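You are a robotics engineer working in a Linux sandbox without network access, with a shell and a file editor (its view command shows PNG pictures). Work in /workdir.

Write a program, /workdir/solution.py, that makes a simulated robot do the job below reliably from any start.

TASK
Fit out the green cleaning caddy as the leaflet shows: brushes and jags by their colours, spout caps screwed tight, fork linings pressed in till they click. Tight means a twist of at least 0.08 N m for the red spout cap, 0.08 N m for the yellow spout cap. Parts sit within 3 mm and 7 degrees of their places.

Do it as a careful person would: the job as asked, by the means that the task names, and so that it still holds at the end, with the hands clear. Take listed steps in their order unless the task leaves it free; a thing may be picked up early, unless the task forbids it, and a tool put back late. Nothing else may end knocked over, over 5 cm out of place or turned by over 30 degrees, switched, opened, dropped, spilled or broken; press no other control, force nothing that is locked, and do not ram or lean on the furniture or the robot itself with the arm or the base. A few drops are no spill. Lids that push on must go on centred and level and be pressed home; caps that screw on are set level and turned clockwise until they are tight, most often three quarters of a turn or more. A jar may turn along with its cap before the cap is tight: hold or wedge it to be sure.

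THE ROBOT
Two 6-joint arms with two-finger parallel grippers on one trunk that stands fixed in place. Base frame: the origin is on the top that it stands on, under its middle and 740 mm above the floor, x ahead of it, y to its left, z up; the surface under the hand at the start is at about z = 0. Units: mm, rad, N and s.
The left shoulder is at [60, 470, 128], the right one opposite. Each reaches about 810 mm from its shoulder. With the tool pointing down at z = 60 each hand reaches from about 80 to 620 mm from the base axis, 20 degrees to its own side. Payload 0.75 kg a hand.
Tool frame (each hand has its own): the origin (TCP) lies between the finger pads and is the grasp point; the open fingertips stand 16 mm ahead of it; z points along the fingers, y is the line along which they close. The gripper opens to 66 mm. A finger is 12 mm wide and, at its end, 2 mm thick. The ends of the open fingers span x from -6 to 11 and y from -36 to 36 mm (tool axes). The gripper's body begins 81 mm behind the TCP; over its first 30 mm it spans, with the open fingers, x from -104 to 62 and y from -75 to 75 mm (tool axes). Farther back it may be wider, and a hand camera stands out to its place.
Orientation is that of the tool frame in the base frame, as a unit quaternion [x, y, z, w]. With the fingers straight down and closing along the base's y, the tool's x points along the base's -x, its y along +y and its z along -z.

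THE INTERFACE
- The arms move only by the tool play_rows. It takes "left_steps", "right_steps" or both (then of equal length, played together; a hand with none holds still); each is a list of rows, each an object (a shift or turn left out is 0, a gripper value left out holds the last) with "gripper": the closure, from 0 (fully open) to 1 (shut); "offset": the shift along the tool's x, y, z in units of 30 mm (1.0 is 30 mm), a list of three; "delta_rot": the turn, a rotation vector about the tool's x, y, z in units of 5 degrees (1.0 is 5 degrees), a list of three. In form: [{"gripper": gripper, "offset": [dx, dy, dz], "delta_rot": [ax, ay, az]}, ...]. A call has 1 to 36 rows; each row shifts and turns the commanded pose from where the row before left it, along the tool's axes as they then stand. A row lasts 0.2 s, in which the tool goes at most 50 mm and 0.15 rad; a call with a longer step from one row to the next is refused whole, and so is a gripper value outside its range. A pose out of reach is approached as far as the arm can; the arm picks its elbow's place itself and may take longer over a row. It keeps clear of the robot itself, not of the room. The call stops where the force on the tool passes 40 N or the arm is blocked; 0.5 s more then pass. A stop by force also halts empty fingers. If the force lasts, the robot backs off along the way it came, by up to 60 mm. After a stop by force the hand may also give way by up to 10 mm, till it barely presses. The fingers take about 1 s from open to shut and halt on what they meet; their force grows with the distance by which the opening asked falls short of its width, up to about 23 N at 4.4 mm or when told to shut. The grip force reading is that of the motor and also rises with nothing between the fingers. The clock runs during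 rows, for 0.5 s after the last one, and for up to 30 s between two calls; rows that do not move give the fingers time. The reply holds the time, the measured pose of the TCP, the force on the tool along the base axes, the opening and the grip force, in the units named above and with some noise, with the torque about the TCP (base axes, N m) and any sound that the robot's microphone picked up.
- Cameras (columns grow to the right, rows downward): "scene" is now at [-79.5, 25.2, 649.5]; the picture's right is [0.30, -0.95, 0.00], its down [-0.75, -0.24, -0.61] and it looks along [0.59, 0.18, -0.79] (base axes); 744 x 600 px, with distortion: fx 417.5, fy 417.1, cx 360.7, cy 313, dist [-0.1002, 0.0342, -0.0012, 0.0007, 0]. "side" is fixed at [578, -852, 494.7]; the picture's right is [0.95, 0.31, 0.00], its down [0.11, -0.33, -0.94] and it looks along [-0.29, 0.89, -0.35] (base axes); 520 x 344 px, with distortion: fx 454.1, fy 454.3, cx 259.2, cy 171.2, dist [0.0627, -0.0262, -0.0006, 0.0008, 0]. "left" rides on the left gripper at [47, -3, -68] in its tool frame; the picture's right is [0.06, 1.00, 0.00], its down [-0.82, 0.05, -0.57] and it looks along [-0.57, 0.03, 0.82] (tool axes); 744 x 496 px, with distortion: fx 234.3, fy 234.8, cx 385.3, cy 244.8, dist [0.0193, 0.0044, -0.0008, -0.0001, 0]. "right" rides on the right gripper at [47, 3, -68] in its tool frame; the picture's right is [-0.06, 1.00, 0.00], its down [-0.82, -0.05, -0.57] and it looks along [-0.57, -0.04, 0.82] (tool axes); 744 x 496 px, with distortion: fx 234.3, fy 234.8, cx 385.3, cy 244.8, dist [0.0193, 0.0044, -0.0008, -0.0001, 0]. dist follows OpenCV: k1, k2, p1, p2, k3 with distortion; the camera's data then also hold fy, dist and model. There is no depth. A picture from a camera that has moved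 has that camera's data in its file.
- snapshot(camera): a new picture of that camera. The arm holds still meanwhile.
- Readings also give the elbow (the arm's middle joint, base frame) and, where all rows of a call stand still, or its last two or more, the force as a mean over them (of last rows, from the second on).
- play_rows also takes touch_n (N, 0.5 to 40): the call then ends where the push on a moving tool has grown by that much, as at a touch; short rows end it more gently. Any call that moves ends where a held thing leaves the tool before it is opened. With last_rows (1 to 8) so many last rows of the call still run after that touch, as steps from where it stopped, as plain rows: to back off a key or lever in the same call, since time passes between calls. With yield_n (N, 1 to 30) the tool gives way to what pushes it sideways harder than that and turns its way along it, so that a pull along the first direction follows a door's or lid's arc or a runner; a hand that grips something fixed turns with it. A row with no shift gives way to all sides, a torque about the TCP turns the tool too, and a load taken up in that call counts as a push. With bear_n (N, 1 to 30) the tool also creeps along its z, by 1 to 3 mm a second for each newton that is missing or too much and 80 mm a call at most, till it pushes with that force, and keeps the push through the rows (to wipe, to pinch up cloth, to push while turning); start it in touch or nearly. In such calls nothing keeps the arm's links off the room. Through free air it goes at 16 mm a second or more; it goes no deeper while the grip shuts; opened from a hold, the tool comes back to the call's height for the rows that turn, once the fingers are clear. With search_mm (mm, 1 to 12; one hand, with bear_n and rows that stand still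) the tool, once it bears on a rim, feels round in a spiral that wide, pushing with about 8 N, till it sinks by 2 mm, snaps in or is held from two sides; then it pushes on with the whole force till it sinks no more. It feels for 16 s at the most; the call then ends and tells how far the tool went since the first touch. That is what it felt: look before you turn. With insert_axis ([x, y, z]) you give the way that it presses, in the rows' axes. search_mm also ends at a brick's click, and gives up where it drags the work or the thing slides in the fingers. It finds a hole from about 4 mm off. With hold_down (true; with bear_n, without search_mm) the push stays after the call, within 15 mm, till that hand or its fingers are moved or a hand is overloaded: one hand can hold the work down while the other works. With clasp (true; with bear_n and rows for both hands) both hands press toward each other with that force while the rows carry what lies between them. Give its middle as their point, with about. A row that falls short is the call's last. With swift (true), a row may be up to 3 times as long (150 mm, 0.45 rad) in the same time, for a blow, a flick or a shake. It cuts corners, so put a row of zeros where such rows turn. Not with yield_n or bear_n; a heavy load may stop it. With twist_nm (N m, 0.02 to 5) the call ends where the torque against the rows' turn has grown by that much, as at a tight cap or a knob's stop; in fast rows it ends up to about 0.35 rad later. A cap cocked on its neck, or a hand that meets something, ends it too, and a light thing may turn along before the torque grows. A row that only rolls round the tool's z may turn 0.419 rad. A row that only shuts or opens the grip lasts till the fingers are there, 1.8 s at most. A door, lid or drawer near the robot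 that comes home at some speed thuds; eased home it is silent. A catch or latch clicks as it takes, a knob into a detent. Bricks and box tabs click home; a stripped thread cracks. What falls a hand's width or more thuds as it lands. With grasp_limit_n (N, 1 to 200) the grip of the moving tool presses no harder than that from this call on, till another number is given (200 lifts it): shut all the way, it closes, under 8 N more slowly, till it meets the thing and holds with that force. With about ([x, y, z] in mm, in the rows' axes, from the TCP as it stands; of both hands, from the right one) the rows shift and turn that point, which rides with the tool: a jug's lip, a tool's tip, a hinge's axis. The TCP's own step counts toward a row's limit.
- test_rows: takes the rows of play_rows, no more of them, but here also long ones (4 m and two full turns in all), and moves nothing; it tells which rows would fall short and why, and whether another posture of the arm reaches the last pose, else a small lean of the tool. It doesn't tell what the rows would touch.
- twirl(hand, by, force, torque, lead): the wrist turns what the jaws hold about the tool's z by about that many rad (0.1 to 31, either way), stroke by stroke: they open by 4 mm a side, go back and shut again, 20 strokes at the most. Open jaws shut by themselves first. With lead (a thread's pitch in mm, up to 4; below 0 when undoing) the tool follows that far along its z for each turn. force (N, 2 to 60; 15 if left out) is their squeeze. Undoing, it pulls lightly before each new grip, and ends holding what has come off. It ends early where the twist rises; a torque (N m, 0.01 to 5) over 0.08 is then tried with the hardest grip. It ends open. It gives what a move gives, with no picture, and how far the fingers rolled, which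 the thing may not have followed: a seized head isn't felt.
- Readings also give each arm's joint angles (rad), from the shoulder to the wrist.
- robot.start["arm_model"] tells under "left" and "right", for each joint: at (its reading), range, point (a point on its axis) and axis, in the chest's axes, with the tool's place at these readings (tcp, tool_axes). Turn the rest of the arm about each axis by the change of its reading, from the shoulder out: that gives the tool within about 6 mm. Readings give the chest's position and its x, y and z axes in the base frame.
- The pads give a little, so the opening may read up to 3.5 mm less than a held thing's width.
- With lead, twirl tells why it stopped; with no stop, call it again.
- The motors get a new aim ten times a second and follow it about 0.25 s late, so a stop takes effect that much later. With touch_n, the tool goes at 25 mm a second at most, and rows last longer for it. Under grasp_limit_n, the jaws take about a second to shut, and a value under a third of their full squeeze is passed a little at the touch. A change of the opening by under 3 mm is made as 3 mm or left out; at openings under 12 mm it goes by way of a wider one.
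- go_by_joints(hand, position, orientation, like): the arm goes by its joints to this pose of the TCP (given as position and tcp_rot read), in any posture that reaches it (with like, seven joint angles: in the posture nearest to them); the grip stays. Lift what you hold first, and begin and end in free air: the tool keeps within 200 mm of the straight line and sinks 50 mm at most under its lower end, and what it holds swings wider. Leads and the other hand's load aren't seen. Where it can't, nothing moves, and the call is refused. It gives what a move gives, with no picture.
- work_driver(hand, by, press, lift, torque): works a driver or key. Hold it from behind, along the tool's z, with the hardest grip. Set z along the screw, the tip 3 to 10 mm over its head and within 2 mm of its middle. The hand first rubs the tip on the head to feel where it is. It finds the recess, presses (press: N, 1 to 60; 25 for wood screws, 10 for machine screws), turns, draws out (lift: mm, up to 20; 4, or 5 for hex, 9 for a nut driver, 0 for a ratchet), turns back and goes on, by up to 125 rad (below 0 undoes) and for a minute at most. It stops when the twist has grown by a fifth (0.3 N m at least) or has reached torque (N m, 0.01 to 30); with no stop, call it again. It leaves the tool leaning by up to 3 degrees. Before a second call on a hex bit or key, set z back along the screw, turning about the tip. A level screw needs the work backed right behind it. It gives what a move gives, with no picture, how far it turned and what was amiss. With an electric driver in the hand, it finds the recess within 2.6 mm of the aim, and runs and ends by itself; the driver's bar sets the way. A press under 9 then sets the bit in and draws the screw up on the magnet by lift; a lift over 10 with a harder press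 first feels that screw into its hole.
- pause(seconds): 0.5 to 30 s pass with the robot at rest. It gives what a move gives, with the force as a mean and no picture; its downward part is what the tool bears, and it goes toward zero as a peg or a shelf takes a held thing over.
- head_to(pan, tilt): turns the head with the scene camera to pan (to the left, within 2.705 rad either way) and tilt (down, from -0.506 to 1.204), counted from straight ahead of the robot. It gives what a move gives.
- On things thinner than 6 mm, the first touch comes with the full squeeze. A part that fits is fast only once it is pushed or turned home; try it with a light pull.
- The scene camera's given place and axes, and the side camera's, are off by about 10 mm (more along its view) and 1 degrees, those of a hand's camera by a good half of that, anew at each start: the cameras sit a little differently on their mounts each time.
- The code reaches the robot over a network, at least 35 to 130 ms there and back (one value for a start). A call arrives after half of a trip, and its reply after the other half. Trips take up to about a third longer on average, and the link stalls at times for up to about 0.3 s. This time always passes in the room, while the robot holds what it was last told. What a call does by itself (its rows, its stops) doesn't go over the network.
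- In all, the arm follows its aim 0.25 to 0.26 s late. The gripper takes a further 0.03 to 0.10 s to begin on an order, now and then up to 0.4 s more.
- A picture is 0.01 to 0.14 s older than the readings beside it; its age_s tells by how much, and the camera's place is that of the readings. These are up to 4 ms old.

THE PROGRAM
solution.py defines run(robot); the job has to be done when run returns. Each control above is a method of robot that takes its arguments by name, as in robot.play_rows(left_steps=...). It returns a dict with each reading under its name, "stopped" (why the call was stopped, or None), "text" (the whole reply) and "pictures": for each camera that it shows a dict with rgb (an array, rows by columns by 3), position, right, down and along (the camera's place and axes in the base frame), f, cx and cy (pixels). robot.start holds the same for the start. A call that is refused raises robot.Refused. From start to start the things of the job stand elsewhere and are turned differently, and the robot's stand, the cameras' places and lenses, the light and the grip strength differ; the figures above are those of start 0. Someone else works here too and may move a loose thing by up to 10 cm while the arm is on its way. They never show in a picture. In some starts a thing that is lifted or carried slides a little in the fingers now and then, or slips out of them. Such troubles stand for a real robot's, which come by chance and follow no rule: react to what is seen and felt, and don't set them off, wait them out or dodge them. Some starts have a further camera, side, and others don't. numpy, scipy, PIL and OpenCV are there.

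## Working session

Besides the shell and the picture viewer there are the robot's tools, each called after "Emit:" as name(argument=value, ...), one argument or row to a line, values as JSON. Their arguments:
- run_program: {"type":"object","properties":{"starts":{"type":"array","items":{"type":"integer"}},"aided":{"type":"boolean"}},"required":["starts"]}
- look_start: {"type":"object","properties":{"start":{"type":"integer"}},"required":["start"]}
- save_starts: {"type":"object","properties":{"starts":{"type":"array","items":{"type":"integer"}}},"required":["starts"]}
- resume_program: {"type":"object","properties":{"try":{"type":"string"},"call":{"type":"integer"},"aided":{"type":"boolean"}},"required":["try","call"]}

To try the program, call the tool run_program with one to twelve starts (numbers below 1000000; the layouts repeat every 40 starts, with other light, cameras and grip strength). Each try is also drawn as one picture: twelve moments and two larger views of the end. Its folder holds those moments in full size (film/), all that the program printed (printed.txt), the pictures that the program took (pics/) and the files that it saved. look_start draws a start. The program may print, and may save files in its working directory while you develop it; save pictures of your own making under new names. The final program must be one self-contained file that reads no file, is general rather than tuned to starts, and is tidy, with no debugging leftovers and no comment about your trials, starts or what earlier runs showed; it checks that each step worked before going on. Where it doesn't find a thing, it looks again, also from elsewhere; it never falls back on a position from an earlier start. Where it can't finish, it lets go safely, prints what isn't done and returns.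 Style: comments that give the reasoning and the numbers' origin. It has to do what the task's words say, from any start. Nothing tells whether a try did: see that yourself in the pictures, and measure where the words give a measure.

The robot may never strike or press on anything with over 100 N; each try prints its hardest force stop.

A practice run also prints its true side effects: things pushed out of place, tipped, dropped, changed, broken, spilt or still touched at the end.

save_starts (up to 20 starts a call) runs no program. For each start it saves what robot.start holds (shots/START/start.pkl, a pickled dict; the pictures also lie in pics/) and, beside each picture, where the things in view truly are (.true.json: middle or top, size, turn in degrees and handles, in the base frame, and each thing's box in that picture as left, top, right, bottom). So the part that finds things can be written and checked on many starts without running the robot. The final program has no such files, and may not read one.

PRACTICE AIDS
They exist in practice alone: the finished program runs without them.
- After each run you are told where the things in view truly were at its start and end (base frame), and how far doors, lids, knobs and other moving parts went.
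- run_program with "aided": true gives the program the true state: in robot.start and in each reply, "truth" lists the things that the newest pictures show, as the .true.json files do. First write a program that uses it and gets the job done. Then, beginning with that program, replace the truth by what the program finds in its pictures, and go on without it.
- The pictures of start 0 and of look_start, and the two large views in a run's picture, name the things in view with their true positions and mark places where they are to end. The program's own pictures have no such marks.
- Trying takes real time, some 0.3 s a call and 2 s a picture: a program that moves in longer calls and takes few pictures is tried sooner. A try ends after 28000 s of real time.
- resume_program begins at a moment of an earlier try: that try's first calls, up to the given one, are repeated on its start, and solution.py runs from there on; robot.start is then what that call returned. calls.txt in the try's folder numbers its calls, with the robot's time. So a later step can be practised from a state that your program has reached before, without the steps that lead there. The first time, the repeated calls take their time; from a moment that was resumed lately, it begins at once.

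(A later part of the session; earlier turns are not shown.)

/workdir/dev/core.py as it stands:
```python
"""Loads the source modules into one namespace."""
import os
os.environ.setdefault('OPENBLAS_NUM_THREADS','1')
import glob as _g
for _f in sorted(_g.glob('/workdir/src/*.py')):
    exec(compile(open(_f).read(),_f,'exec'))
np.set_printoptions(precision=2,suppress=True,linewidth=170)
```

```bash
cd /workdir && cat src/70_planning.py; cat dev/viz.py dev/mont.py dev/tab.py
```

```text
# ======================================================================================
# Planning: where to look from, how to get there, and which grasps take a part to its place
# ======================================================================================

STANDOFF = 45.0  # the fingers come at a part, and leave it, along their own axis from this far


def posture_cost(hand, tools):
    """Zero for easy postures; it rises toward full stretch and a straight wrist, where the arm is imprecise."""
    q = inverse(hand, tools)
    with np.errstate(invalid="ignore"):
        usable = ((q > JOINT_RANGE[:, 0] + 0.08) & (q < JOINT_RANGE[:, 1] - 0.08)).all(-1)
        usable &= (q[..., 2] > 0.42) & (q[..., 2] < 2.85) & (np.abs(q[..., 3]) < 2.2) & (q[..., 4] > 0.3)
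    cost = 3 * np.maximum(0, 0.9 - q[..., 2]) + 3 * np.maximum(0, 0.6 - q[..., 4])
    return np.where(usable, cost, np.inf)


def arm_gaps(world, hand, q):
    """How far the elbow and the forearm, as balls of 45 mm radius, keep from the room."""
    elbow, wrist, _ = chain(hand, q)
    balls = np.linspace(elbow, wrist, 5).reshape(-1, 3)
    gaps = np.min([solid.distance(apply(inv(pose), balls)) for solid, pose in world.room()], axis=0)
    return gaps.reshape(5, -1).min(0) - 45


def within_reach(hand, tool):
    """The pose, drawn in toward the shoulder if the arm would have to stretch out for it."""
    wrist = tool[:3, 3] - HAND * tool[:3, 2] - SHOULDER[hand]
    out = np.hypot(*wrist[:2])
    most = np.sqrt(max(590 ** 2 - wrist[2] ** 2, 1))
    return shift(*(wrist[:2] * min(0, most / out - 1))) @ tool


def route(world, arm, target, body, without=()):
    """Joint angles to pass through so that the body gets to the target well clear of everything.

    The stops to choose from are a few ways out of each end, up and back, and then random ones.
    The shortest route through them is tested, its first blocked leg struck out, and so on. Near
    its ends, a route may be as tight as those ends are.
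    """
    obstacles, wanted = world.hazards(without), 14.0 if world.surveyed else 25.0
    ends = np.array([arm.joints, inverse(arm.hand, target)])
    if np.isnan(ends).any():
        raise Setback("a pose is out of reach")
    end_tools = forward(arm.hand, ends)
    end_gaps = body.gaps(end_tools, obstacles, wanted)
    end_needs = np.minimum(0.7 * end_gaps, end_gaps - 1)
    levers = np.array([450, 450, 400, 300, 300, 120])  # mm that the hand moves per rad of each joint

    def clear(q, slack):
        tools = forward(arm.hand, q)
        from_ends = (np.abs(tools[:, None, :3] - end_tools[:, :3]) @ (100, 100, 100, 1)).sum(2)
        need = np.minimum(wanted - slack, (end_needs + (0.08 - 0.006 * slack) * from_ends).min(1))
        return np.minimum(body.gaps(tools, obstacles, wanted), arm_gaps(world, arm.hand, q)) >= need

    def usable(q):
        q = q[((q > JOINT_RANGE[:, 0] + 0.04) & (q < JOINT_RANGE[:, 1] - 0.04)).all(1) & (q[:, 2] > 0.35) & (q[:, 4] > 0.25)]
        return q[clear(q, 0)] if len(q) else q

    ways_out = [within_reach(arm.hand, shift(0, 0, up) @ tool @ shift(0, 0, -back)) for tool in end_tools
                for up, back in ((35, 0), (0, 50), (80, 0), (30, 110), (140, 0), (210, 30))]
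    ways_out = inverse(arm.hand, np.array(ways_out))
    ways_out[:, 4] = np.minimum(ways_out[:, 4], JOINT_RANGE[4, 1] - 0.1)
    stops, random = np.vstack([ends, usable(ways_out)]), np.random.default_rng(0)
    for slack in (0, 0, 3, 6, 9):
        lengths = np.abs((stops[:, None] - stops) * levers).max(2)
        weights, passed = lengths + 30, set()
        for _ in range(25 + len(stops)):
            before = dijkstra(weights, indices=1, return_predecessors=True)[1]
            if before[0] < 0:
                break
            path = [0]
            while path[-1] != 1:
                path.append(before[path[-1]])
            for a, b in sorted(set(zip(path, path[1:])) - passed, key=min):
                if not clear(np.linspace(stops[a], stops[b], int(lengths[a, b] / 14) + 2), slack).all():
                    weights[a, b] = weights[b, a] = np.inf
                    break
                passed.add((a, b))
            else:
                return list(stops[path])
        mixed = np.take_along_axis(stops, random.integers(len(stops), size=(40, 6)), 0)
        stops = np.vstack([stops, usable(mixed + random.normal(size=(40, 6)) * 70 / levers)[:14]])
    raise Setback("there is no clear way")


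def viewpoints(world, arm, target, distance, without=()):
    """Clear poses that have the target that far ahead of the open fingers, with their costs and eyes."""
    leans = [np.zeros(3)] + [rot_z(k * np.pi / 4)[:3, 0] * lean * DEG for k in range(8) for lean in (22, 45)]
    tools = np.array([shift(*target) @ turn(lean) @ rot_z(k * np.pi / 4) @ DOWN @ shift(0.2 * distance, 0, -distance)
                      for lean in leans for k in range(8)])
    costs = posture_cost(arm.hand, tools) + 1.5 * (1 + tools[:, 2, 2])
    tools, costs = tools[np.isfinite(costs)], costs[np.isfinite(costs)]
    if not len(tools):
        return []
    q, eyes = inverse(arm.hand, tools), (tools @ arm.mount)[:, :3, 3]
    costs += 0.25 * np.abs(q - arm.joints).max(1)
    clear = np.minimum(gripper(FULL_OPENING).gaps(tools, world.hazards(), 30), arm_gaps(world, arm.hand, q)) > 26
    probes = np.add(target, np.vstack([np.eye(3), -np.eye(3)[:2]]) * 8)
    others = world.things(without) + world.room()
    return [(cost + 4 * (1 - in_sight(eye, probes, others, 0).mean()), tool, eye)
            for cost, tool, eye in zip(costs[clear], tools[clear], eyes[clear])]


Pick = collections.namedtuple("Pick", "cost arm grasp tool opening twisted")


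class Plan:
    """The cheapest chain of grasps from wherever a part lies to its place.

    The left arm does the fitting, since only it can stand upright over all of the caddy. A part
    beyond its reach, or lying so that no one grasp suits both ends, is first put down on a free
    spot. With no place given, any free spot will do.
    """

    EXTRA_MOVE = 3.5
    RELEASE = 10.0  # how much wider than the part the fingers open to let go

    def __init__(self, world, arms, part, place=None, goal=None):
        self.world, self.arms, self.part, self.kind, self.place, self.goal = world, arms, part, part.kind, place, goal
        self.origin = part.middle
        self.shunned = []  # tool poses that have been tried in vain
        self.to_goal = self.fitting_costs(self.kind.grasps)[0]

    def holds(self, poses, grasps, tilt):
        """Tool poses, from above and with the closing line near level, and their pose, grasp and turn."""
        turned, held = poses[:, None] @ self.kind.turns, np.array([grasp.tool for grasp in grasps])
        up = np.einsum("ptj,gjk->pgtk", turned[..., 2, :3], held[:, :3, :3])  # the vertical in the tool's axes
        p, g, t = np.nonzero((up[..., 2] < -0.45) & (np.abs(up[..., 1]) < tilt))
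        return turned[p, t] @ held[g], p, g, t

    def tool_costs(self, hand, tools, openings, rise, without=()):
        """The cost of each pose with the way to it along the fingers and the way up from it."""
        back, up = tools @ shift(0, 0, -STANDOFF), shift(0, 0, rise) @ tools
        costs = posture_cost(hand, np.array([tools, back, up])).max(0) + 1.2 * (1 + tools[:, 2, 2]) + 3 * tools[:, 2, 1] ** 2
        gaps = np.where(np.isfinite(costs), 12.0, 0.0)
        if gaps.any():
            gaps[gaps > 0] = np.minimum(12, arm_gaps(self.world, hand, inverse(hand, tools[gaps > 0])))
        things = self.world.things([self.part, *without]) + self.world.room()
        # The fingers may come closer to the ground than to other things: a touch does no harm.
        checks = (tools, self.world.ground(), 3.5), (tools, things, 1), ((tools + back) / 2, things, 0), (back, things, 0), (up, things, 0)
        for opening in np.unique(openings):
            for poses, obstacles, bonus in checks:
                alive = (gaps > 2.5) & (openings == opening)
                gaps[alive] = np.minimum(gaps[alive], gripper(opening).gaps(poses[alive], obstacles, 12) + bonus)
        return np.where(gaps > 2.5, costs + ((12 - gaps) / 6) ** 2, np.inf)

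    def costs(self, hand, poses, grasps, rise, tilt):
        """What it costs to put the part at each pose by each grasp, and its best symmetric turn there."""
        tools, p, g, t = self.holds(poses, grasps, tilt)
        openings = np.array([min(FULL_OPENING, grasp.pinch.width + self.RELEASE) for grasp in grasps])
        costs = np.full((len(poses), len(grasps), len(self.kind.turns)), np.inf)
        costs[p, g, t] = self.tool_costs(hand, tools, openings[g], rise)
        return costs.min(2), costs.argmin(2)

    def fitting_costs(self, grasps):
        if self.place is None:
            return np.full(len(grasps), np.inf), None
        (costs,), (turns,) = self.costs("left", self.goal[None], grasps, self.place.depth + 12, 0.4)
        for k, grasp in enumerate(grasps):
            lean = angle_between(grasp.tool[:3, 2], -EZ)
            blind = max(0, grasp.tool[2, 0])  # the foot leans away from the camera, behind the part
            costs[k] += grasp.pinch.cost + lean + 2 * blind
            if self.place.fix == "screw" and (lean > 6 * DEG or grasp.pinch.pad[0] != 0):
                costs[k] = np.inf
        return costs, turns

    def spots(self):
        """A few free, level spots: some that both arms reach easily, and some near the part."""
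        xy = np.mgrid[90:480:20, -220:660:20].reshape(2, -1).T.astype(float)
        radius = self.kind.solid.radius
        rim = ring(radius + 10, 0, sides=8)[:, :2]
        levels = self.world.level((xy[:, None] + np.r_[rim, rim * 0.5]).reshape(-1, 2), [self.part]).reshape(len(xy), -1)
        level = levels.max(1)
        on_table = TABLE.distance(apply(inv(self.world.caddy), np.c_[xy, np.zeros(len(xy))]) * (1.2, 1.2, 0) - 30 * EZ) < 0
        good = (levels.min(1) > level - 0.5) & (level > -1) & (level < MAT + 1) & on_table
        xy, level = xy[good], level[good]
        free = np.min([solid.distance(apply(inv(pose), np.c_[xy, level + 15]))
                       for solid, pose in self.world.things([self.part]) + self.world.room()], axis=0) - radius
        reach = np.array([np.linalg.norm(xy - SHOULDER[hand][:2], axis=1) for hand in HANDS])
        crowding = np.where(free > 12, 3 * np.maximum(0, 70 - free), np.inf)
        near = 0.3 * np.linalg.norm(xy - self.origin[:2], axis=1) + 2 * np.maximum(0, np.abs(reach[0] - 370) - 110)
        spots = []
        for cost, count in ((2 * reach.max(0) + crowding, 3), (near + crowding, 2)):
            for _ in range(count):
                for taken, _ in spots:
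                    cost = np.where(np.linalg.norm(xy - taken, axis=1) < 60, np.inf, cost)
                if np.isfinite(cost).any():
                    spots.append((xy[cost.argmin()], level[cost.argmin()]))
        return spots

    def parking(self):
        """Poses to put the part down in, the cost from each on, and the cost from each grasp on."""
        poses = np.array([self.kind.laid(orientation, *spot) for spot in self.spots()
                          for park in self.kind.parks for orientation in self.kind.yawed(park)]).reshape(-1, 4, 4)
        pinches = np.array([grasp.pinch.cost for grasp in self.kind.grasps])
        costs = {hand: self.costs(hand, poses, self.kind.grasps, 20, 0.2)[0] + pinches / 2 for hand in HANDS}
        onward = {"left": self.to_goal, "right": np.full(len(pinches), np.inf)}
        values = self.EXTRA_MOVE * (poses[:, 2, 2] < 0.9)
        for _ in range(4 if self.place else 1):  # a part upside down and out of reach takes that many moves
            if self.place:
                values = self.EXTRA_MOVE + np.min([(costs[hand] + onward[hand]).min(1) for hand in HANDS], axis=0)
            onward = {hand: np.minimum(onward[hand], (costs[hand] + values[:, None]).min(0, initial=np.inf)) for hand in HANDS}
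        return poses, values, onward

    def picks(self, twist, spare, extra, without):
        """The ways to take the part with the jaws that much wider than it, and turned about the vertical."""
        pose, grasps = self.part.pose, self.kind.grasps
        tools, _, g, _ = self.holds(pose[None], grasps, 0.75)
        pivots = tools @ shift(3, 0, 10)
        tools = rot_z(twist) @ tools
        tools[:, :3, 3] += (pivots - rot_z(twist) @ pivots)[:, :3, 3]
        openings = np.array([min(FULL_OPENING, grasp.pinch.width + spare) for grasp in grasps])[g]
        for opening in np.unique(openings) if twist else ():
            blocked = (openings == opening) & (gripper(opening).gaps(tools, [(self.kind.solid, pose)], 3) < 2.5)
            tools, g, openings = tools[~blocked], g[~blocked], openings[~blocked]
        for hand, arm in self.arms.items():
            costs = self.tool_costs(hand, tools, openings, self.kind.sunk + 18, without) + extra
            for k in np.flatnonzero(np.isfinite(costs)):
                cost = costs[k] + grasps[g[k]].pinch.cost / 2 + 0.08 * abs(inverse(hand, tools[k])[5])
                cost += 2.0 * sum(tools[k, :3, :3].ravel() @ tried[:3, :3].ravel() > 2.8 for tried in self.shunned)
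                yield g[k], Pick(cost, arm, grasps[g[k]], tools[k], openings[k], twist != 0)

    def pick(self, keep=None, without=()):
        """The best way to take the part from where it is now, or None; `keep` is the way under way.

        Where it is tight the jaws open less, or come askew and swing the part round as they shut.
        """
        variants = [(0, self.kind.spare, 0), (0, 9, 0.8)]
        if not (self.kind.sunk and self.part.pose[2, 2] > 0.9):
            variants += [(sign * twist * DEG, 36, twist / 10) for twist in (15, 30) for sign in (1, -1)]
        best, best_cost = None, np.inf
        for variant in variants:
            if best_cost < variant[2] + self.to_goal.min():
                break
            for k, pick in sorted(self.picks(*variant, without), key=lambda pair: pair[1].cost + self.to_goal[pair[0]]):
                cost = pick.cost - 1.0 * (keep is not None and pick.tool[:3, :3].ravel() @ keep.tool[:3, :3].ravel() > 2.95)
                onward = self.to_goal[k] if pick.arm.hand == "left" else np.inf
                if self.place is None or min(cost + onward, best_cost) > cost + self.EXTRA_MOVE + self.to_goal.min():
                    onward = self.parking[2][pick.arm.hand][k]
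                if cost + onward < best_cost:
                    best, best_cost = pick, cost + onward
        return best and best._replace(cost=best_cost)

    def hindrance(self):
        """A loose neighbour that has to be moved aside before the part can be taken, if that helps."""
        loose = [part for part in self.world.parts if part is not self.part and part.pose is not None and part.place is None
                 and not (part.kind.sunk and part.pose[2, 2] > 0.9) and np.linalg.norm(part.middle - self.part.middle) < 150]
        loose.sort(key=lambda part: np.linalg.norm(part.middle - self.part.middle))
        for group in [[part] for part in loose] + [loose] * (len(loose) > 1):
            if self.pick(without=group):
                return group[0]
        return None

    def destination(self, arm, grasp, may_fit=True):
        """Where to take the part, held as it is: (pose, whether that is its place)."""
        (fitting,), turns = self.fitting_costs([grasp]) if arm.hand == "left" and may_fit else ([np.inf], None)
        if not fitting <= self.EXTRA_MOVE + self.to_goal.min() < np.inf:
            poses, values, _ = self.parking
            costs, parked_turns = self.costs(arm.hand, poses, [grasp], 20, 0.35)
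            totals = costs[:, 0] + np.minimum(values, 100)
            if totals.min(initial=np.inf) < fitting:
                k = totals.argmin()
                return poses[k] @ self.kind.turns[parked_turns[k, 0]], False
        if not np.isfinite(fitting):
            raise Setback(f"there is nowhere to put the {self.kind.name}")
        return self.goal @ self.kind.turns[turns[0]], True
from core import *
from mont import *
def draw(view,fit=None,outlines=(),f=2,crop=None,g=.6,pad=25):
    """overlay of sample points; green where an edge was found"""
    pts=[];k=0
    if fit is not None:
        for o in fit.outlines.values():
            if o.view is view: pts+=[(p,h) for p,h in zip(view.project(apply(fit.pose,o.points)),fit.hits[k:k+len(o.uv)])]
            k+=len(o.uv)
    for o in outlines: pts+=[(p,-1) for p in o.uv]
    x0,y0,x1,y1=0,0,*view.size
    if crop=='auto' and pts:
        P=np.array([p for p,h in pts]);c=(P.min(0)+P.max(0))/2;r=(P.max(0)-P.min(0)).max()/2+pad
        crop=(c[0]-r,c[1]-r,c[0]+r,c[1]+r)
    if crop is not None and crop!='auto': x0,y0,x1,y1=crop
    if f>30: f=f/(x1-x0)
    M=np.array([[f,0,-x0*f],[0,f,-y0*f]],float)
    im=cv2.warpAffine(gam(view.rgb,g),M,(int(round((x1-x0)*f)),int(round((y1-y0)*f))),flags=cv2.INTER_CUBIC)
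    for p,h in pts:
        c=(0,255,255) if h<0 else (0,255,0) if h>.2 else (255,0,0)
        cv2.circle(im,tuple(np.round((p-(x0,y0))*f*16).astype(int)),14,c,-1,cv2.LINE_AA,4)
    return im
def ortho(v,O,a,b,ra,rb,s,grid=10,g=.55,lab=2):
    """picture laid on the plane O+u*a+w*b; u runs right, w runs up"""
    u=np.arange(ra[0],ra[1],1/s);w=np.arange(rb[1],rb[0],-1/s)
    P=np.asarray(O,float)+u[None,:,None]*np.asarray(a)+w[:,None,None]*np.asarray(b);uv=v.project(P).astype(np.float32)
    im=cv2.remap(gam(v.rgb,g),uv[...,0],uv[...,1],cv2.INTER_CUBIC);o=im.copy()
    for k in range(int(np.ceil(ra[0]/grid)),int(ra[1]/grid)+1):
        x=int(round((k*grid-ra[0])*s));cv2.line(o,(x,0),(x,len(w)),(0,255,255) if k else (255,0,0))
        if k%lab==0: cv2.putText(im,'%g'%(k*grid),(x-8,10),0,.35,(0,0,255));cv2.putText(o,'%g'%(k*grid),(x-8,10),0,.35,(0,0,255))
    for k in range(int(np.ceil(rb[0]/grid)),int(rb[1]/grid)+1):
        y=int(round((rb[1]-k*grid)*s));cv2.line(o,(0,y),(len(u),y),(0,255,255) if k else (255,0,0))
        if k%lab==0: cv2.putText(im,'%g'%(k*grid),(0,y+3),0,.35,(0,0,255));cv2.putText(o,'%g'%(k*grid),(0,y+3),0,.35,(0,0,255))
    return cv2.addWeighted(im,.7,o,.3,0)
import cv2,numpy as np,pickle,sys
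def load(run): return pickle.load(open(f'/workdir/runs/{run}/log.pkl','rb'))
def mont(ims,n,out,labels=None):
    H=max(i.shape[0] for i in ims);W=max(i.shape[1] for i in ims)
    o=[]
    for k,i in enumerate(ims):
        c=np.zeros((H,W,3),np.uint8);c[:i.shape[0],:i.shape[1]]=i
        if labels is not None: cv2.putText(c,str(labels[k]),(3,16),0,.55,(255,255,0),2)
        o.append(c)
    while len(o)%n: o.append(o[0]*0)
    cv2.imwrite('/workdir/pics/'+out+'.png',np.vstack([np.hstack(o[i:i+n]) for i in range(0,len(o),n)])[...,::-1])
def gam(im,g=.7): return (255*(im/255.)**g).astype(np.uint8)
import json,glob,collections
for s in range(40):
    seen={}
    for f in glob.glob(f'shots/{s}/pics/*.true.json'):
        for t in json.load(open(f))['things']: seen[(t['name'],tuple(t['centre']))]=t
    sh=[t['centre'][1] for k,t in seen.items() if k[0]=='caddy fork']; sh=min(sh)-425
    o=[]
    for n,a in(('square solvent bottle','S'),('square oil bottle','O'),('patch tin','T'),('brass rod guide','G'),('orange fork lining','L'),('wooden rod handle','H')):
        for k,t in seen.items():
            if k[0]==n: o.append('%s(%d,%d,%d y%d t%d)'%(a,*t['centre'],t['yaw'],t['tilt']) if a!='H' else 'H%d'%t['centre'][1])
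    print(s,sh,' '.join(o))
```

View /workdir/start0/pics/000_scene.png

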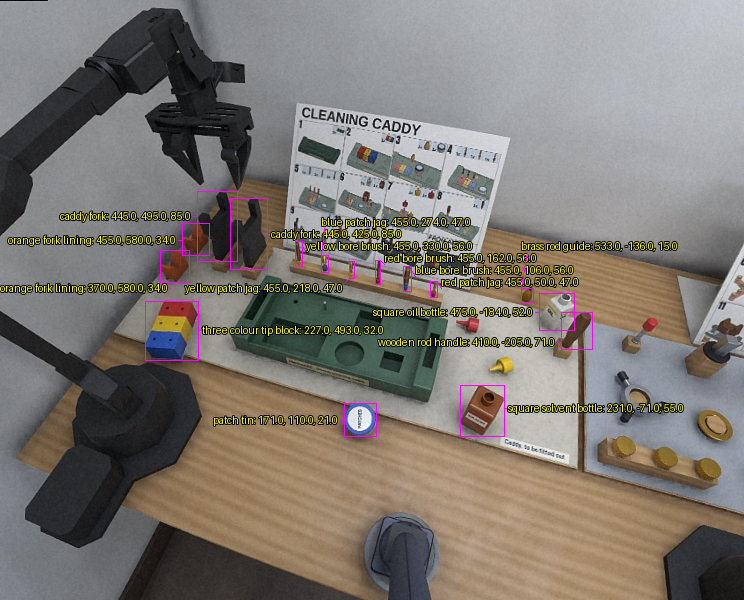

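Emit:
run_program(
  starts=[12,38,30,17,27,16,26,13,0,3,8,9],
  aided=true,
)

```text
start 12: the program crashed; ended at 88 s after 52 calls; force stops 1, the hardest at 47 N; side effects: caddy fork0 is still touched; caddy board is still touched; picture: runs/009_start12/film.png
truly, at the start (base frame, mm): caddy fork middle [445.0, 475.0, 85.0], turned -90.0 degrees; caddy fork middle [445.0, 545.0, 85.0], turned -90.0 degrees; three colour tip block middle [312.0, 501.0, 32.0], turned 79.0 degrees; red bore brush middle [455.0, 212.0, 56.0], turned -90.0 degrees; yellow bore brush middle [455.0, 380.0, 56.0], turned -90.0 degrees; blue bore brush middle [455.0, 156.0, 56.0], turned -90.0 degrees; red patch jag middle [455.0, 100.0, 47.0], turned -90.0 degrees; yellow patch jag middle [455.0, 268.0, 47.0], turned -90.0 degrees; blue patch jag middle [455.0, 324.0, 47.0], turned -90.0 degrees; square solvent bottle middle [595.0, 30.0, 25.0], turned -9.0 degrees; square oil bottle middle [169.0, -114.0, 40.0], turned 112.0 degrees; patch tin middle [172.0, 14.0, 21.0], turned -133.0 degrees; wooden rod handle middle [410.0, -155.0, 71.0], turned -90.0 degrees; brass rod guide middle [200.0, -67.0, 27.0], turned 76.0 degrees; orange fork lining middle [489.0, 621.0, 25.0], turned 40.0 degrees; orange fork lining middle [370.0, 630.0, 34.0], turned -90.0 degrees
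truly, at the end (base frame, mm): caddy fork middle [401.0, 484.0, 91.0], turned -88.0 degrees; caddy fork middle [410.0, 554.0, 85.0], turned -88.0 degrees; three colour tip block middle [279.0, 504.0, 32.0], turned 81.0 degrees; red bore brush middle [433.0, 221.0, 56.0], turned -88.0 degrees; yellow bore brush middle [427.0, 388.0, 56.0], turned -88.0 degrees; blue bore brush middle [436.0, 165.0, 56.0], turned -88.0 degrees; red patch jag middle [437.0, 109.0, 47.0], turned -88.0 degrees; yellow patch jag middle [431.0, 277.0, 47.0], turned -88.0 degrees; blue patch jag middle [429.0, 332.0, 47.0], turned -88.0 degrees; square solvent bottle middle [595.0, 30.0, 25.0], turned -9.0 degrees; square oil bottle middle [164.0, -113.0, 40.0], turned 107.0 degrees; patch tin middle [159.0, 12.0, 21.0], turned -131.0 degrees; wooden rod handle middle [403.0, -148.0, 71.0], turned -88.0 degrees; brass rod guide middle [189.0, -68.0, 27.0], turned 78.0 degrees; orange fork lining middle [452.0, 631.0, 25.0], turned 48.0 degrees; orange fork lining middle [332.0, 635.0, 34.0], turned -88.0 degrees
Traceback (most recent call last):
  File "solution.py", line 4, in run
    def run(robot): live.live(robot)
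                    ~~~~~~~~~^^^^^^^
  File "/workdir/dev/live.py", line 7, in live
    go(rec.Rec(robot),int(re.search(r'start(\d+)',os.getcwd()).group(1)))
    ~~^^^^^^^^^^^^^^^^^^^^^^^^^^^^^^^^^^^^^^^^^^^^^^^^^^^^^^^^^^^^^^^^^^^
  File "/workdir/dev/live.py", line 5, in go
    core.ROBOT[0]=robot;core.load_truth(start);core.run(robot)
                                               ~~~~~~~~^^^^^^^
  File "/workdir/src/80_job.py", line 116, in run
    Job(robot).run()
    ~~~~~~~~~~~~~~^^
  File "/workdir/src/80_job.py", line 110, in run
    self.survey()
    ~~~~~~~~~~~^^
  File "/workdir/src/80_job.py", line 65, in survey
    self.sweep(self.world.parts)
    ~~~~~~~~~~^^^^^^^^^^^^^^^^^^
  File "/workdir/src/80_job.py", line 100, in sweep
    view = self.look_at(apply(self.world.caddy, (*spot, 30)), distance, eyes)
  File "/workdir/src/80_job.py", line 47, in look_at
    self.go(arm, tool)
    ~~~~~~~^^^^^^^^^^^
  File "/workdir/src/80_job.py", line 24, in go
    self.travel(arm, target)
    ~~~~~~~~~~~^^^^^^^^^^^^^
  File "/workdir/src/80_job.py", line 35, in travel
    raise Setback("the arm was stopped on its way")
core.Setback: the arm was stopped on its way

start 38: the program crashed; ended at 105 s after 54 calls; force stops 1, the hardest at 40 N; side effects: none; picture: runs/009_start38/film.png
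truly, at the start (base frame, mm): caddy fork middle [445.0, 525.0, 85.0], turned -90.0 degrees; caddy fork middle [445.0, 595.0, 85.0], turned -90.0 degrees; three colour tip block middle [234.0, 640.0, 32.0], turned -5.0 degrees; red bore brush middle [455.0, 262.0, 56.0], turned -90.0 degrees; yellow bore brush middle [455.0, 430.0, 56.0], turned -90.0 degrees; blue bore brush middle [455.0, 206.0, 56.0], turned -90.0 degrees; red patch jag middle [455.0, 150.0, 47.0], turned -90.0 degrees; yellow patch jag middle [455.0, 318.0, 47.0], turned -90.0 degrees; blue patch jag middle [455.0, 374.0, 47.0], turned -90.0 degrees; square solvent bottle middle [586.0, 77.0, 25.0], turned -90.0 degrees; square oil bottle middle [470.0, -61.0, 52.0], turned -112.0 degrees; patch tin middle [232.0, -42.0, 27.0], turned -63.0 degrees; wooden rod handle middle [410.0, -105.0, 71.0], turned -90.0 degrees; brass rod guide middle [166.0, 91.0, 9.0], turned 82.0 degrees; orange fork lining middle [359.0, 656.0, 25.0], turned -17.0 degrees; red spout cap middle [417.0, 73.0, 26.0], turned 175.0 degrees
truly, at the end (base frame, mm): caddy fork middle [438.0, 530.0, 89.0], turned -91.0 degrees; caddy fork middle [445.0, 595.0, 85.0], turned -90.0 degrees; three colour tip block middle [234.0, 640.0, 32.0], turned -5.0 degrees; red bore brush middle [455.0, 262.0, 56.0], turned -90.0 degrees; yellow bore brush middle [455.0, 430.0, 56.0], turned -90.0 degrees; blue bore brush middle [455.0, 206.0, 56.0], turned -90.0 degrees; red patch jag middle [455.0, 150.0, 47.0], turned -90.0 degrees; yellow patch jag middle [455.0, 318.0, 47.0], turned -90.0 degrees; blue patch jag middle [455.0, 374.0, 47.0], turned -90.0 degrees; square solvent bottle middle [586.0, 77.0, 25.0], turned -90.0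 degrees; square oil bottle middle [470.0, -61.0, 52.0], turned -112.0 degrees; patch tin middle [232.0, -42.0, 27.0], turned -63.0 degrees; wooden rod handle middle [410.0, -105.0, 71.0], turned -88.0 degrees; brass rod guide middle [166.0, 91.0, 9.0], turned 82.0 degrees; orange fork lining middle [513.0, 690.0, 23.0], turned 0.0 degrees; orange fork lining middle [359.0, 656.0, 25.0], turned -17.0 degrees
Traceback (most recent call last):
  File "solution.py", line 4, in run
    def run(robot): live.live(robot)
                    ~~~~~~~~~^^^^^^^
  File "/workdir/dev/live.py", line 7, in live
    go(rec.Rec(robot),int(re.search(r'start(\d+)',os.getcwd()).group(1)))
    ~~^^^^^^^^^^^^^^^^^^^^^^^^^^^^^^^^^^^^^^^^^^^^^^^^^^^^^^^^^^^^^^^^^^^
  File "/workdir/dev/live.py", line 5, in go
    core.ROBOT[0]=robot;core.load_truth(start);core.run(robot)
                                               ~~~~~~~~^^^^^^^
  File "/workdir/src/80_job.py", line 116, in run
    Job(robot).run()
    ~~~~~~~~~~~~~~^^
  File "/workdir/src/80_job.py", line 110, in run
    self.survey()
    ~~~~~~~~~~~^^
  File "/workdir/src/80_job.py", line 65, in survey
    self.sweep(self.world.parts)
    ~~~~~~~~~~^^^^^^^^^^^^^^^^^^
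  File "/workdir/src/80_job.py", line 100, in sweep
    view = self.look_at(apply(self.world.caddy, (*spot, 30)), distance, eyes)
  File "/workdir/src/80_job.py", line 47, in look_at
    self.go(arm, tool)
    ~~~~~~~^^^^^^^^^^^
  File "/workdir/src/80_job.py", line 24, in go
    self.travel(arm, target)
    ~~~~~~~~~~~^^^^^^^^^^^^^
  File "/workdir/src/80_job.py", line 35, in travel
    raise Setback("the arm was stopped on its way")
core.Setback: the arm was stopped on its way

start 30: the program crashed; ended at 23 s after 12 calls; force stops 0; side effects: none; picture: runs/009_start30/film.png
truly, at the start (base frame, mm): caddy fork middle [445.0, 425.0, 85.0], turned -90.0 degrees; caddy fork middle [445.0, 495.0, 85.0], turned -90.0 degrees; three colour tip block middle [299.0, 464.0, 32.0], turned 141.0 degrees; red bore brush middle [455.0, 162.0, 56.0], turned -90.0 degrees; yellow bore brush middle [455.0, 330.0, 56.0], turned -90.0 degrees; blue bore brush middle [455.0, 106.0, 56.0], turned -90.0 degrees; red patch jag middle [455.0, 50.0, 47.0], turned -90.0 degrees; yellow patch jag middle [455.0, 218.0, 47.0], turned -90.0 degrees; blue patch jag middle [455.0, 274.0, 47.0], turned -90.0 degrees; square solvent bottle middle [577.0, -72.0, 22.0], turned 129.0 degrees; square oil bottle middle [275.0, -59.0, 52.0], turned 123.0 degrees; patch tin middle [181.0, 98.0, 23.0], turned -89.0 degrees; wooden rod handle middle [410.0, -205.0, 71.0], turned -90.0 degrees; brass rod guide middle [314.0, -146.0, 27.0], turned 37.0 degrees; orange fork lining middle [479.0, 582.0, 25.0], turned 133.0 degrees; orange fork lining middle [370.0, 580.0, 34.0], turned -90.0 degrees
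truly, at the end (base frame, mm): caddy fork middle [445.0, 425.0, 85.0], turned -90.0 degrees; caddy fork middle [445.0, 495.0, 85.0], turned -90.0 degrees; three colour tip block middle [299.0, 464.0, 32.0], turned 141.0 degrees; red bore brush middle [455.0, 162.0, 56.0], turned -90.0 degrees; yellow bore brush middle [455.0, 330.0, 56.0], turned -90.0 degrees; blue bore brush middle [455.0, 106.0, 56.0], turned -90.0 degrees; red patch jag middle [455.0, 50.0, 47.0], turned -90.0 degrees; yellow patch jag middle [455.0, 218.0, 47.0], turned -90.0 degrees; blue patch jag middle [455.0, 274.0, 47.0], turned -90.0 degrees; square solvent bottle middle [577.0, -72.0, 22.0], turned 129.0 degrees; square oil bottle middle [275.0, -59.0, 52.0], turned 123.0 degrees; patch tin middle [181.0, 98.0, 23.0], turned -89.0 degrees; wooden rod handle middle [410.0, -205.0, 71.0], turned -90.0 degrees; brass rod guide middle [314.0, -146.0, 27.0], turned 38.0 degrees; orange fork lining middle [479.0, 582.0, 25.0], turned 133.0 degrees; orange fork lining middle [370.0, 580.0, 34.0], turned -90.0 degrees
Traceback (most recent call last):
  File "solution.py", line 4, in run
    def run(robot): live.live(robot)
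                    ~~~~~~~~~^^^^^^^
  File "/workdir/dev/live.py", line 7, in live
    go(rec.Rec(robot),int(re.search(r'start(\d+)',os.getcwd()).group(1)))
    ~~^^^^^^^^^^^^^^^^^^^^^^^^^^^^^^^^^^^^^^^^^^^^^^^^^^^^^^^^^^^^^^^^^^^
  File "/workdir/dev/live.py", line 5, in go
    core.ROBOT[0]=robot;core.load_truth(start);core.run(robot)
                                               ~~~~~~~~^^^^^^^
  File "/workdir/src/80_job.py", line 116, in run
    Job(robot).run()
    ~~~~~~~~~~~~~~^^
  File "/workdir/src/80_job.py", line 110, in run
    self.survey()
    ~~~~~~~~~~~^^
  File "/workdir/src/80_job.py", line 64, in survey
    self.calibrate(arm)
    ~~~~~~~~~~~~~~^^^^^
  File "/workdir/src/80_job.py", line 81, in calibrate
    self.go(arm, tools[k])
    ~~~~~~~^^^^^^^^^^^^^^^
  File "/workdir/src/80_job.py", line 24, in go
    self.travel(arm, target)
    ~~~~~~~~~~~^^^^^^^^^^^^^
  File "/workdir/src/80_job.py", line 35, in travel
    raise Setback("the arm was stopped on its way")
core.Setback: the arm was stopped on its way

start 17: the program crashed; ended at 64 s after 33 calls; force stops 1, the hardest at 42 N; side effects: caddy board is still touched; picture: runs/009_start17/film.png
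truly, at the start (base frame, mm): caddy fork middle [445.0, 425.0, 85.0], turned -90.0 degrees; caddy fork middle [445.0, 495.0, 85.0], turned -90.0 degrees; three colour tip block middle [328.0, 466.0, 32.0], turned 102.0 degrees; red bore brush middle [455.0, 162.0, 56.0], turned -90.0 degrees; yellow bore brush middle [455.0, 330.0, 56.0], turned -90.0 degrees; blue bore brush middle [455.0, 106.0, 56.0], turned -90.0 degrees; red patch jag middle [455.0, 50.0, 47.0], turned -90.0 degrees; yellow patch jag middle [455.0, 218.0, 47.0], turned -90.0 degrees; blue patch jag middle [455.0, 274.0, 47.0], turned -90.0 degrees; square solvent bottle middle [579.0, -226.0, 22.0], turned -7.0 degrees; square oil bottle middle [211.0, -109.0, 52.0], turned -170.0 degrees; patch tin middle [544.0, -69.0, 15.0], turned -26.0 degrees; wooden rod handle middle [410.0, -205.0, 71.0], turned -90.0 degrees; brass rod guide middle [225.0, -182.0, 27.0], turned -67.0 degrees; orange fork lining middle [512.0, 600.0, 23.0], turned 0.0 degrees; orange fork lining middle [372.0, 560.0, 25.0], turned 67.0 degrees
truly, at the end (base frame, mm): caddy fork middle [445.0, 425.0, 85.0], turned -90.0 degrees; caddy fork middle [445.0, 495.0, 85.0], turned -90.0 degrees; three colour tip block middle [328.0, 466.0, 32.0], turned 102.0 degrees; red bore brush middle [455.0, 162.0, 56.0], turned -90.0 degrees; yellow bore brush middle [455.0, 330.0, 56.0], turned -90.0 degrees; blue bore brush middle [455.0, 106.0, 56.0], turned -90.0 degrees; red patch jag middle [455.0, 50.0, 47.0], turned -90.0 degrees; yellow patch jag middle [455.0, 218.0, 47.0], turned -90.0 degrees; blue patch jag middle [455.0, 274.0, 47.0], turned -90.0 degrees; square solvent bottle middle [579.0, -226.0, 22.0],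 turned -7.0 degrees; square oil bottle middle [211.0, -109.0, 52.0], turned -170.0 degrees; patch tin middle [544.0, -69.0, 15.0], turned -26.0 degrees; wooden rod handle middle [410.0, -206.0, 71.0], turned -103.0 degrees; brass rod guide middle [225.0, -182.0, 27.0], turned -67.0 degrees; orange fork lining middle [512.0, 600.0, 23.0], turned 0.0 degrees; orange fork lining middle [372.0, 560.0, 25.0], turned 77.0 degrees
Traceback (most recent call last):
  File "solution.py", line 4, in run
    def run(robot): live.live(robot)
                    ~~~~~~~~~^^^^^^^
  File "/workdir/dev/live.py", line 7, in live
    go(rec.Rec(robot),int(re.search(r'start(\d+)',os.getcwd()).group(1)))
    ~~^^^^^^^^^^^^^^^^^^^^^^^^^^^^^^^^^^^^^^^^^^^^^^^^^^^^^^^^^^^^^^^^^^^
  File "/workdir/dev/live.py", line 5, in go
    core.ROBOT[0]=robot;core.load_truth(start);core.run(robot)
                                               ~~~~~~~~^^^^^^^
  File "/workdir/src/80_job.py", line 116, in run
    Job(robot).run()
    ~~~~~~~~~~~~~~^^
  File "/workdir/src/80_job.py", line 110, in run
    self.survey()
    ~~~~~~~~~~~^^
  File "/workdir/src/80_job.py", line 65, in survey
    self.sweep(self.world.parts)
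    ~~~~~~~~~~^^^^^^^^^^^^^^^^^^
  File "/workdir/src/80_job.py", line 100, in sweep
    view = self.look_at(apply(self.world.caddy, (*spot, 30)), distance, eyes)
  File "/workdir/src/80_job.py", line 47, in look_at
    self.go(arm, tool)
    ~~~~~~~^^^^^^^^^^^
  File "/workdir/src/80_job.py", line 24, in go
    self.travel(arm, target)
    ~~~~~~~~~~~^^^^^^^^^^^^^
  File "/workdir/src/80_job.py", line 35, in travel
    raise Setback("the arm was stopped on its way")
core.Setback: the arm was stopped on its way

start 27: the program crashed; ended at 54 s after 34 calls; force stops 0; side effects: caddy tub is still touched; picture: runs/009_start27/film.png
truly, at the start (base frame, mm): caddy fork middle [445.0, 425.0, 85.0], turned -90.0 degrees; caddy fork middle [445.0, 495.0, 85.0], turned -90.0 degrees; three colour tip block middle [167.0, 229.0, 27.0], turned -101.0 degrees; red bore brush middle [455.0, 162.0, 56.0], turned -90.0 degrees; yellow bore brush middle [455.0, 330.0, 56.0], turned -90.0 degrees; blue bore brush middle [455.0, 106.0, 56.0], turned -90.0 degrees; red patch jag middle [455.0, 50.0, 47.0], turned -90.0 degrees; yellow patch jag middle [455.0, 218.0, 47.0], turned -90.0 degrees; blue patch jag middle [455.0, 274.0, 47.0], turned -90.0 degrees; square solvent bottle middle [466.0, -65.0, 55.0], turned 14.0 degrees; square oil bottle middle [435.0, -1.0, 52.0], turned -50.0 degrees; patch tin middle [187.0, -126.0, 25.0], turned 75.0 degrees; wooden rod handle middle [410.0, -205.0, 71.0], turned -90.0 degrees; brass rod guide middle [491.0, 7.0, 27.0], turned -81.0 degrees; orange fork lining middle [471.0, 558.0, 25.0], turned -164.0 degrees; orange fork lining middle [338.0, 524.0, 25.0], turned 155.0 degrees
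truly, at the end (base frame, mm): caddy fork middle [445.0, 425.0, 85.0], turned -90.0 degrees; caddy fork middle [445.0, 495.0, 85.0], turned -90.0 degrees; three colour tip block middle [167.0, 229.0, 27.0], turned -101.0 degrees; red bore brush middle [455.0, 162.0, 56.0], turned -90.0 degrees; yellow bore brush middle [455.0, 330.0, 56.0], turned -90.0 degrees; blue bore brush middle [455.0, 106.0, 56.0], turned -90.0 degrees; red patch jag middle [455.0, 50.0, 47.0], turned -90.0 degrees; yellow patch jag middle [455.0, 218.0, 47.0], turned -90.0 degrees; blue patch jag middle [455.0, 274.0, 47.0], turned -90.0 degrees; square solvent bottle middle [466.0, -65.0, 55.0], turned 14.0 degrees; square oil bottle middle [435.0, -1.0, 52.0], turned -50.0 degrees; patch tin middle [187.0, -126.0, 25.0], turned 75.0 degrees; wooden rod handle middle [410.0, -205.0, 71.0], turned -90.0 degrees; brass rod guide middle [491.0, 7.0, 27.0], turned -81.0 degrees; orange fork lining middle [471.0, 558.0, 25.0], turned -163.0 degrees; orange fork lining middle [338.0, 524.0, 25.0], turned 153.0 degrees
Traceback (most recent call last):
  File "solution.py", line 4, in run
    def run(robot): live.live(robot)
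                    ~~~~~~~~~^^^^^^^
  File "/workdir/dev/live.py", line 7, in live
    go(rec.Rec(robot),int(re.search(r'start(\d+)',os.getcwd()).group(1)))
    ~~^^^^^^^^^^^^^^^^^^^^^^^^^^^^^^^^^^^^^^^^^^^^^^^^^^^^^^^^^^^^^^^^^^^
  File "/workdir/dev/live.py", line 5, in go
    core.ROBOT[0]=robot;core.load_truth(start);core.run(robot)
                                               ~~~~~~~~^^^^^^^
  File "/workdir/src/80_job.py", line 116, in run
    Job(robot).run()
    ~~~~~~~~~~~~~~^^
  File "/workdir/src/80_job.py", line 110, in run
    self.survey()
    ~~~~~~~~~~~^^
  File "/workdir/src/80_job.py", line 65, in survey
    self.sweep(self.world.parts)
    ~~~~~~~~~~^^^^^^^^^^^^^^^^^^
  File "/workdir/src/80_job.py", line 100, in sweep
    view = self.look_at(apply(self.world.caddy, (*spot, 30)), distance, eyes)
  File "/workdir/src/80_job.py", line 47, in look_at
    self.go(arm, tool)
    ~~~~~~~^^^^^^^^^^^
  File "/workdir/src/80_job.py", line 24, in go
    self.travel(arm, target)
    ~~~~~~~~~~~^^^^^^^^^^^^^
  File "/workdir/src/80_job.py", line 32, in travel
    reply = arm.travel(route(self.world, arm, target, body))
                       ~~~~~^^^^^^^^^^^^^^^^^^^^^^^^^^^^^^^
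  File "/workdir/src/70_planning.py", line 84, in route
    raise Setback("there is no clear way")
core.Setback: there is no clear way

start 16: the program crashed; ended at 24 s after 12 calls; force stops 0; side effects: none; picture: runs/009_start16/film.png
truly, at the start (base frame, mm): caddy fork middle [445.0, 425.0, 85.0], turned -90.0 degrees; caddy fork middle [445.0, 495.0, 85.0], turned -90.0 degrees; three colour tip block middle [277.0, 468.0, 32.0], turned 77.0 degrees; red bore brush middle [455.0, 162.0, 56.0], turned -90.0 degrees; yellow bore brush middle [455.0, 330.0, 56.0], turned -90.0 degrees; blue bore brush middle [455.0, 106.0, 56.0], turned -90.0 degrees; red patch jag middle [455.0, 50.0, 47.0], turned -90.0 degrees; yellow patch jag middle [455.0, 218.0, 47.0], turned -90.0 degrees; blue patch jag middle [455.0, 274.0, 47.0], turned -90.0 degrees; square solvent bottle middle [594.0, -204.0, 22.0], turned 148.0 degrees; square oil bottle middle [248.0, -211.0, 52.0], turned -14.0 degrees; patch tin middle [183.0, -119.0, 23.0], turned -43.0 degrees; wooden rod handle middle [410.0, -205.0, 71.0], turned -90.0 degrees; brass rod guide middle [539.0, -63.0, 8.0], turned 113.0 degrees; orange fork lining middle [473.0, 558.0, 25.0], turned 108.0 degrees; orange fork lining middle [351.0, 554.0, 25.0], turned 61.0 degrees
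truly, at the end (base frame, mm): caddy fork middle [445.0, 425.0, 85.0], turned -90.0 degrees; caddy fork middle [445.0, 495.0, 85.0], turned -90.0 degrees; three colour tip block middle [277.0, 468.0, 32.0], turned 77.0 degrees; red bore brush middle [455.0, 162.0, 56.0], turned -90.0 degrees; yellow bore brush middle [455.0, 330.0, 56.0], turned -90.0 degrees; blue bore brush middle [455.0, 106.0, 56.0], turned -90.0 degrees; red patch jag middle [455.0, 50.0, 47.0], turned -90.0 degrees; yellow patch jag middle [455.0, 218.0, 47.0], turned -90.0 degrees; blue patch jag middle [455.0, 274.0, 47.0], turned -90.0 degrees; square solvent bottle middle [594.0, -204.0, 22.0], turned 148.0 degrees; square oil bottle middle [248.0, -211.0, 52.0], turned -13.0 degrees; patch tin middle [183.0, -119.0, 23.0], turned -43.0 degrees; wooden rod handle middle [410.0, -205.0, 71.0], turned -90.0 degrees; brass rod guide middle [539.0, -63.0, 8.0], turned 113.0 degrees; orange fork lining middle [473.0, 558.0, 25.0], turned 108.0 degrees; orange fork lining middle [351.0, 554.0, 25.0], turned 61.0 degrees
Traceback (most recent call last):
  File "solution.py", line 4, in run
    def run(robot): live.live(robot)
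                    ~~~~~~~~~^^^^^^^
  File "/workdir/dev/live.py", line 7, in live
    go(rec.Rec(robot),int(re.search(r'start(\d+)',os.getcwd()).group(1)))
    ~~^^^^^^^^^^^^^^^^^^^^^^^^^^^^^^^^^^^^^^^^^^^^^^^^^^^^^^^^^^^^^^^^^^^
  File "/workdir/dev/live.py", line 5, in go
    core.ROBOT[0]=robot;core.load_truth(start);core.run(robot)
                                               ~~~~~~~~^^^^^^^
  File "/workdir/src/80_job.py", line 116, in run
    Job(robot).run()
    ~~~~~~~~~~~~~~^^
  File "/workdir/src/80_job.py", line 110, in run
    self.survey()
    ~~~~~~~~~~~^^
  File "/workdir/src/80_job.py", line 64, in survey
    self.calibrate(arm)
    ~~~~~~~~~~~~~~^^^^^
  File "/workdir/src/80_job.py", line 81, in calibrate
    self.go(arm, tools[k])
    ~~~~~~~^^^^^^^^^^^^^^^
  File "/workdir/src/80_job.py", line 24, in go
    self.travel(arm, target)
    ~~~~~~~~~~~^^^^^^^^^^^^^
  File "/workdir/src/80_job.py", line 35, in travel
    raise Setback("the arm was stopped on its way")
core.Setback: the arm was stopped on its way

start 26: the program ran to its end; ended at 153 s after 113 calls; force stops 0; side effects: none; picture: runs/009_start26/film.png
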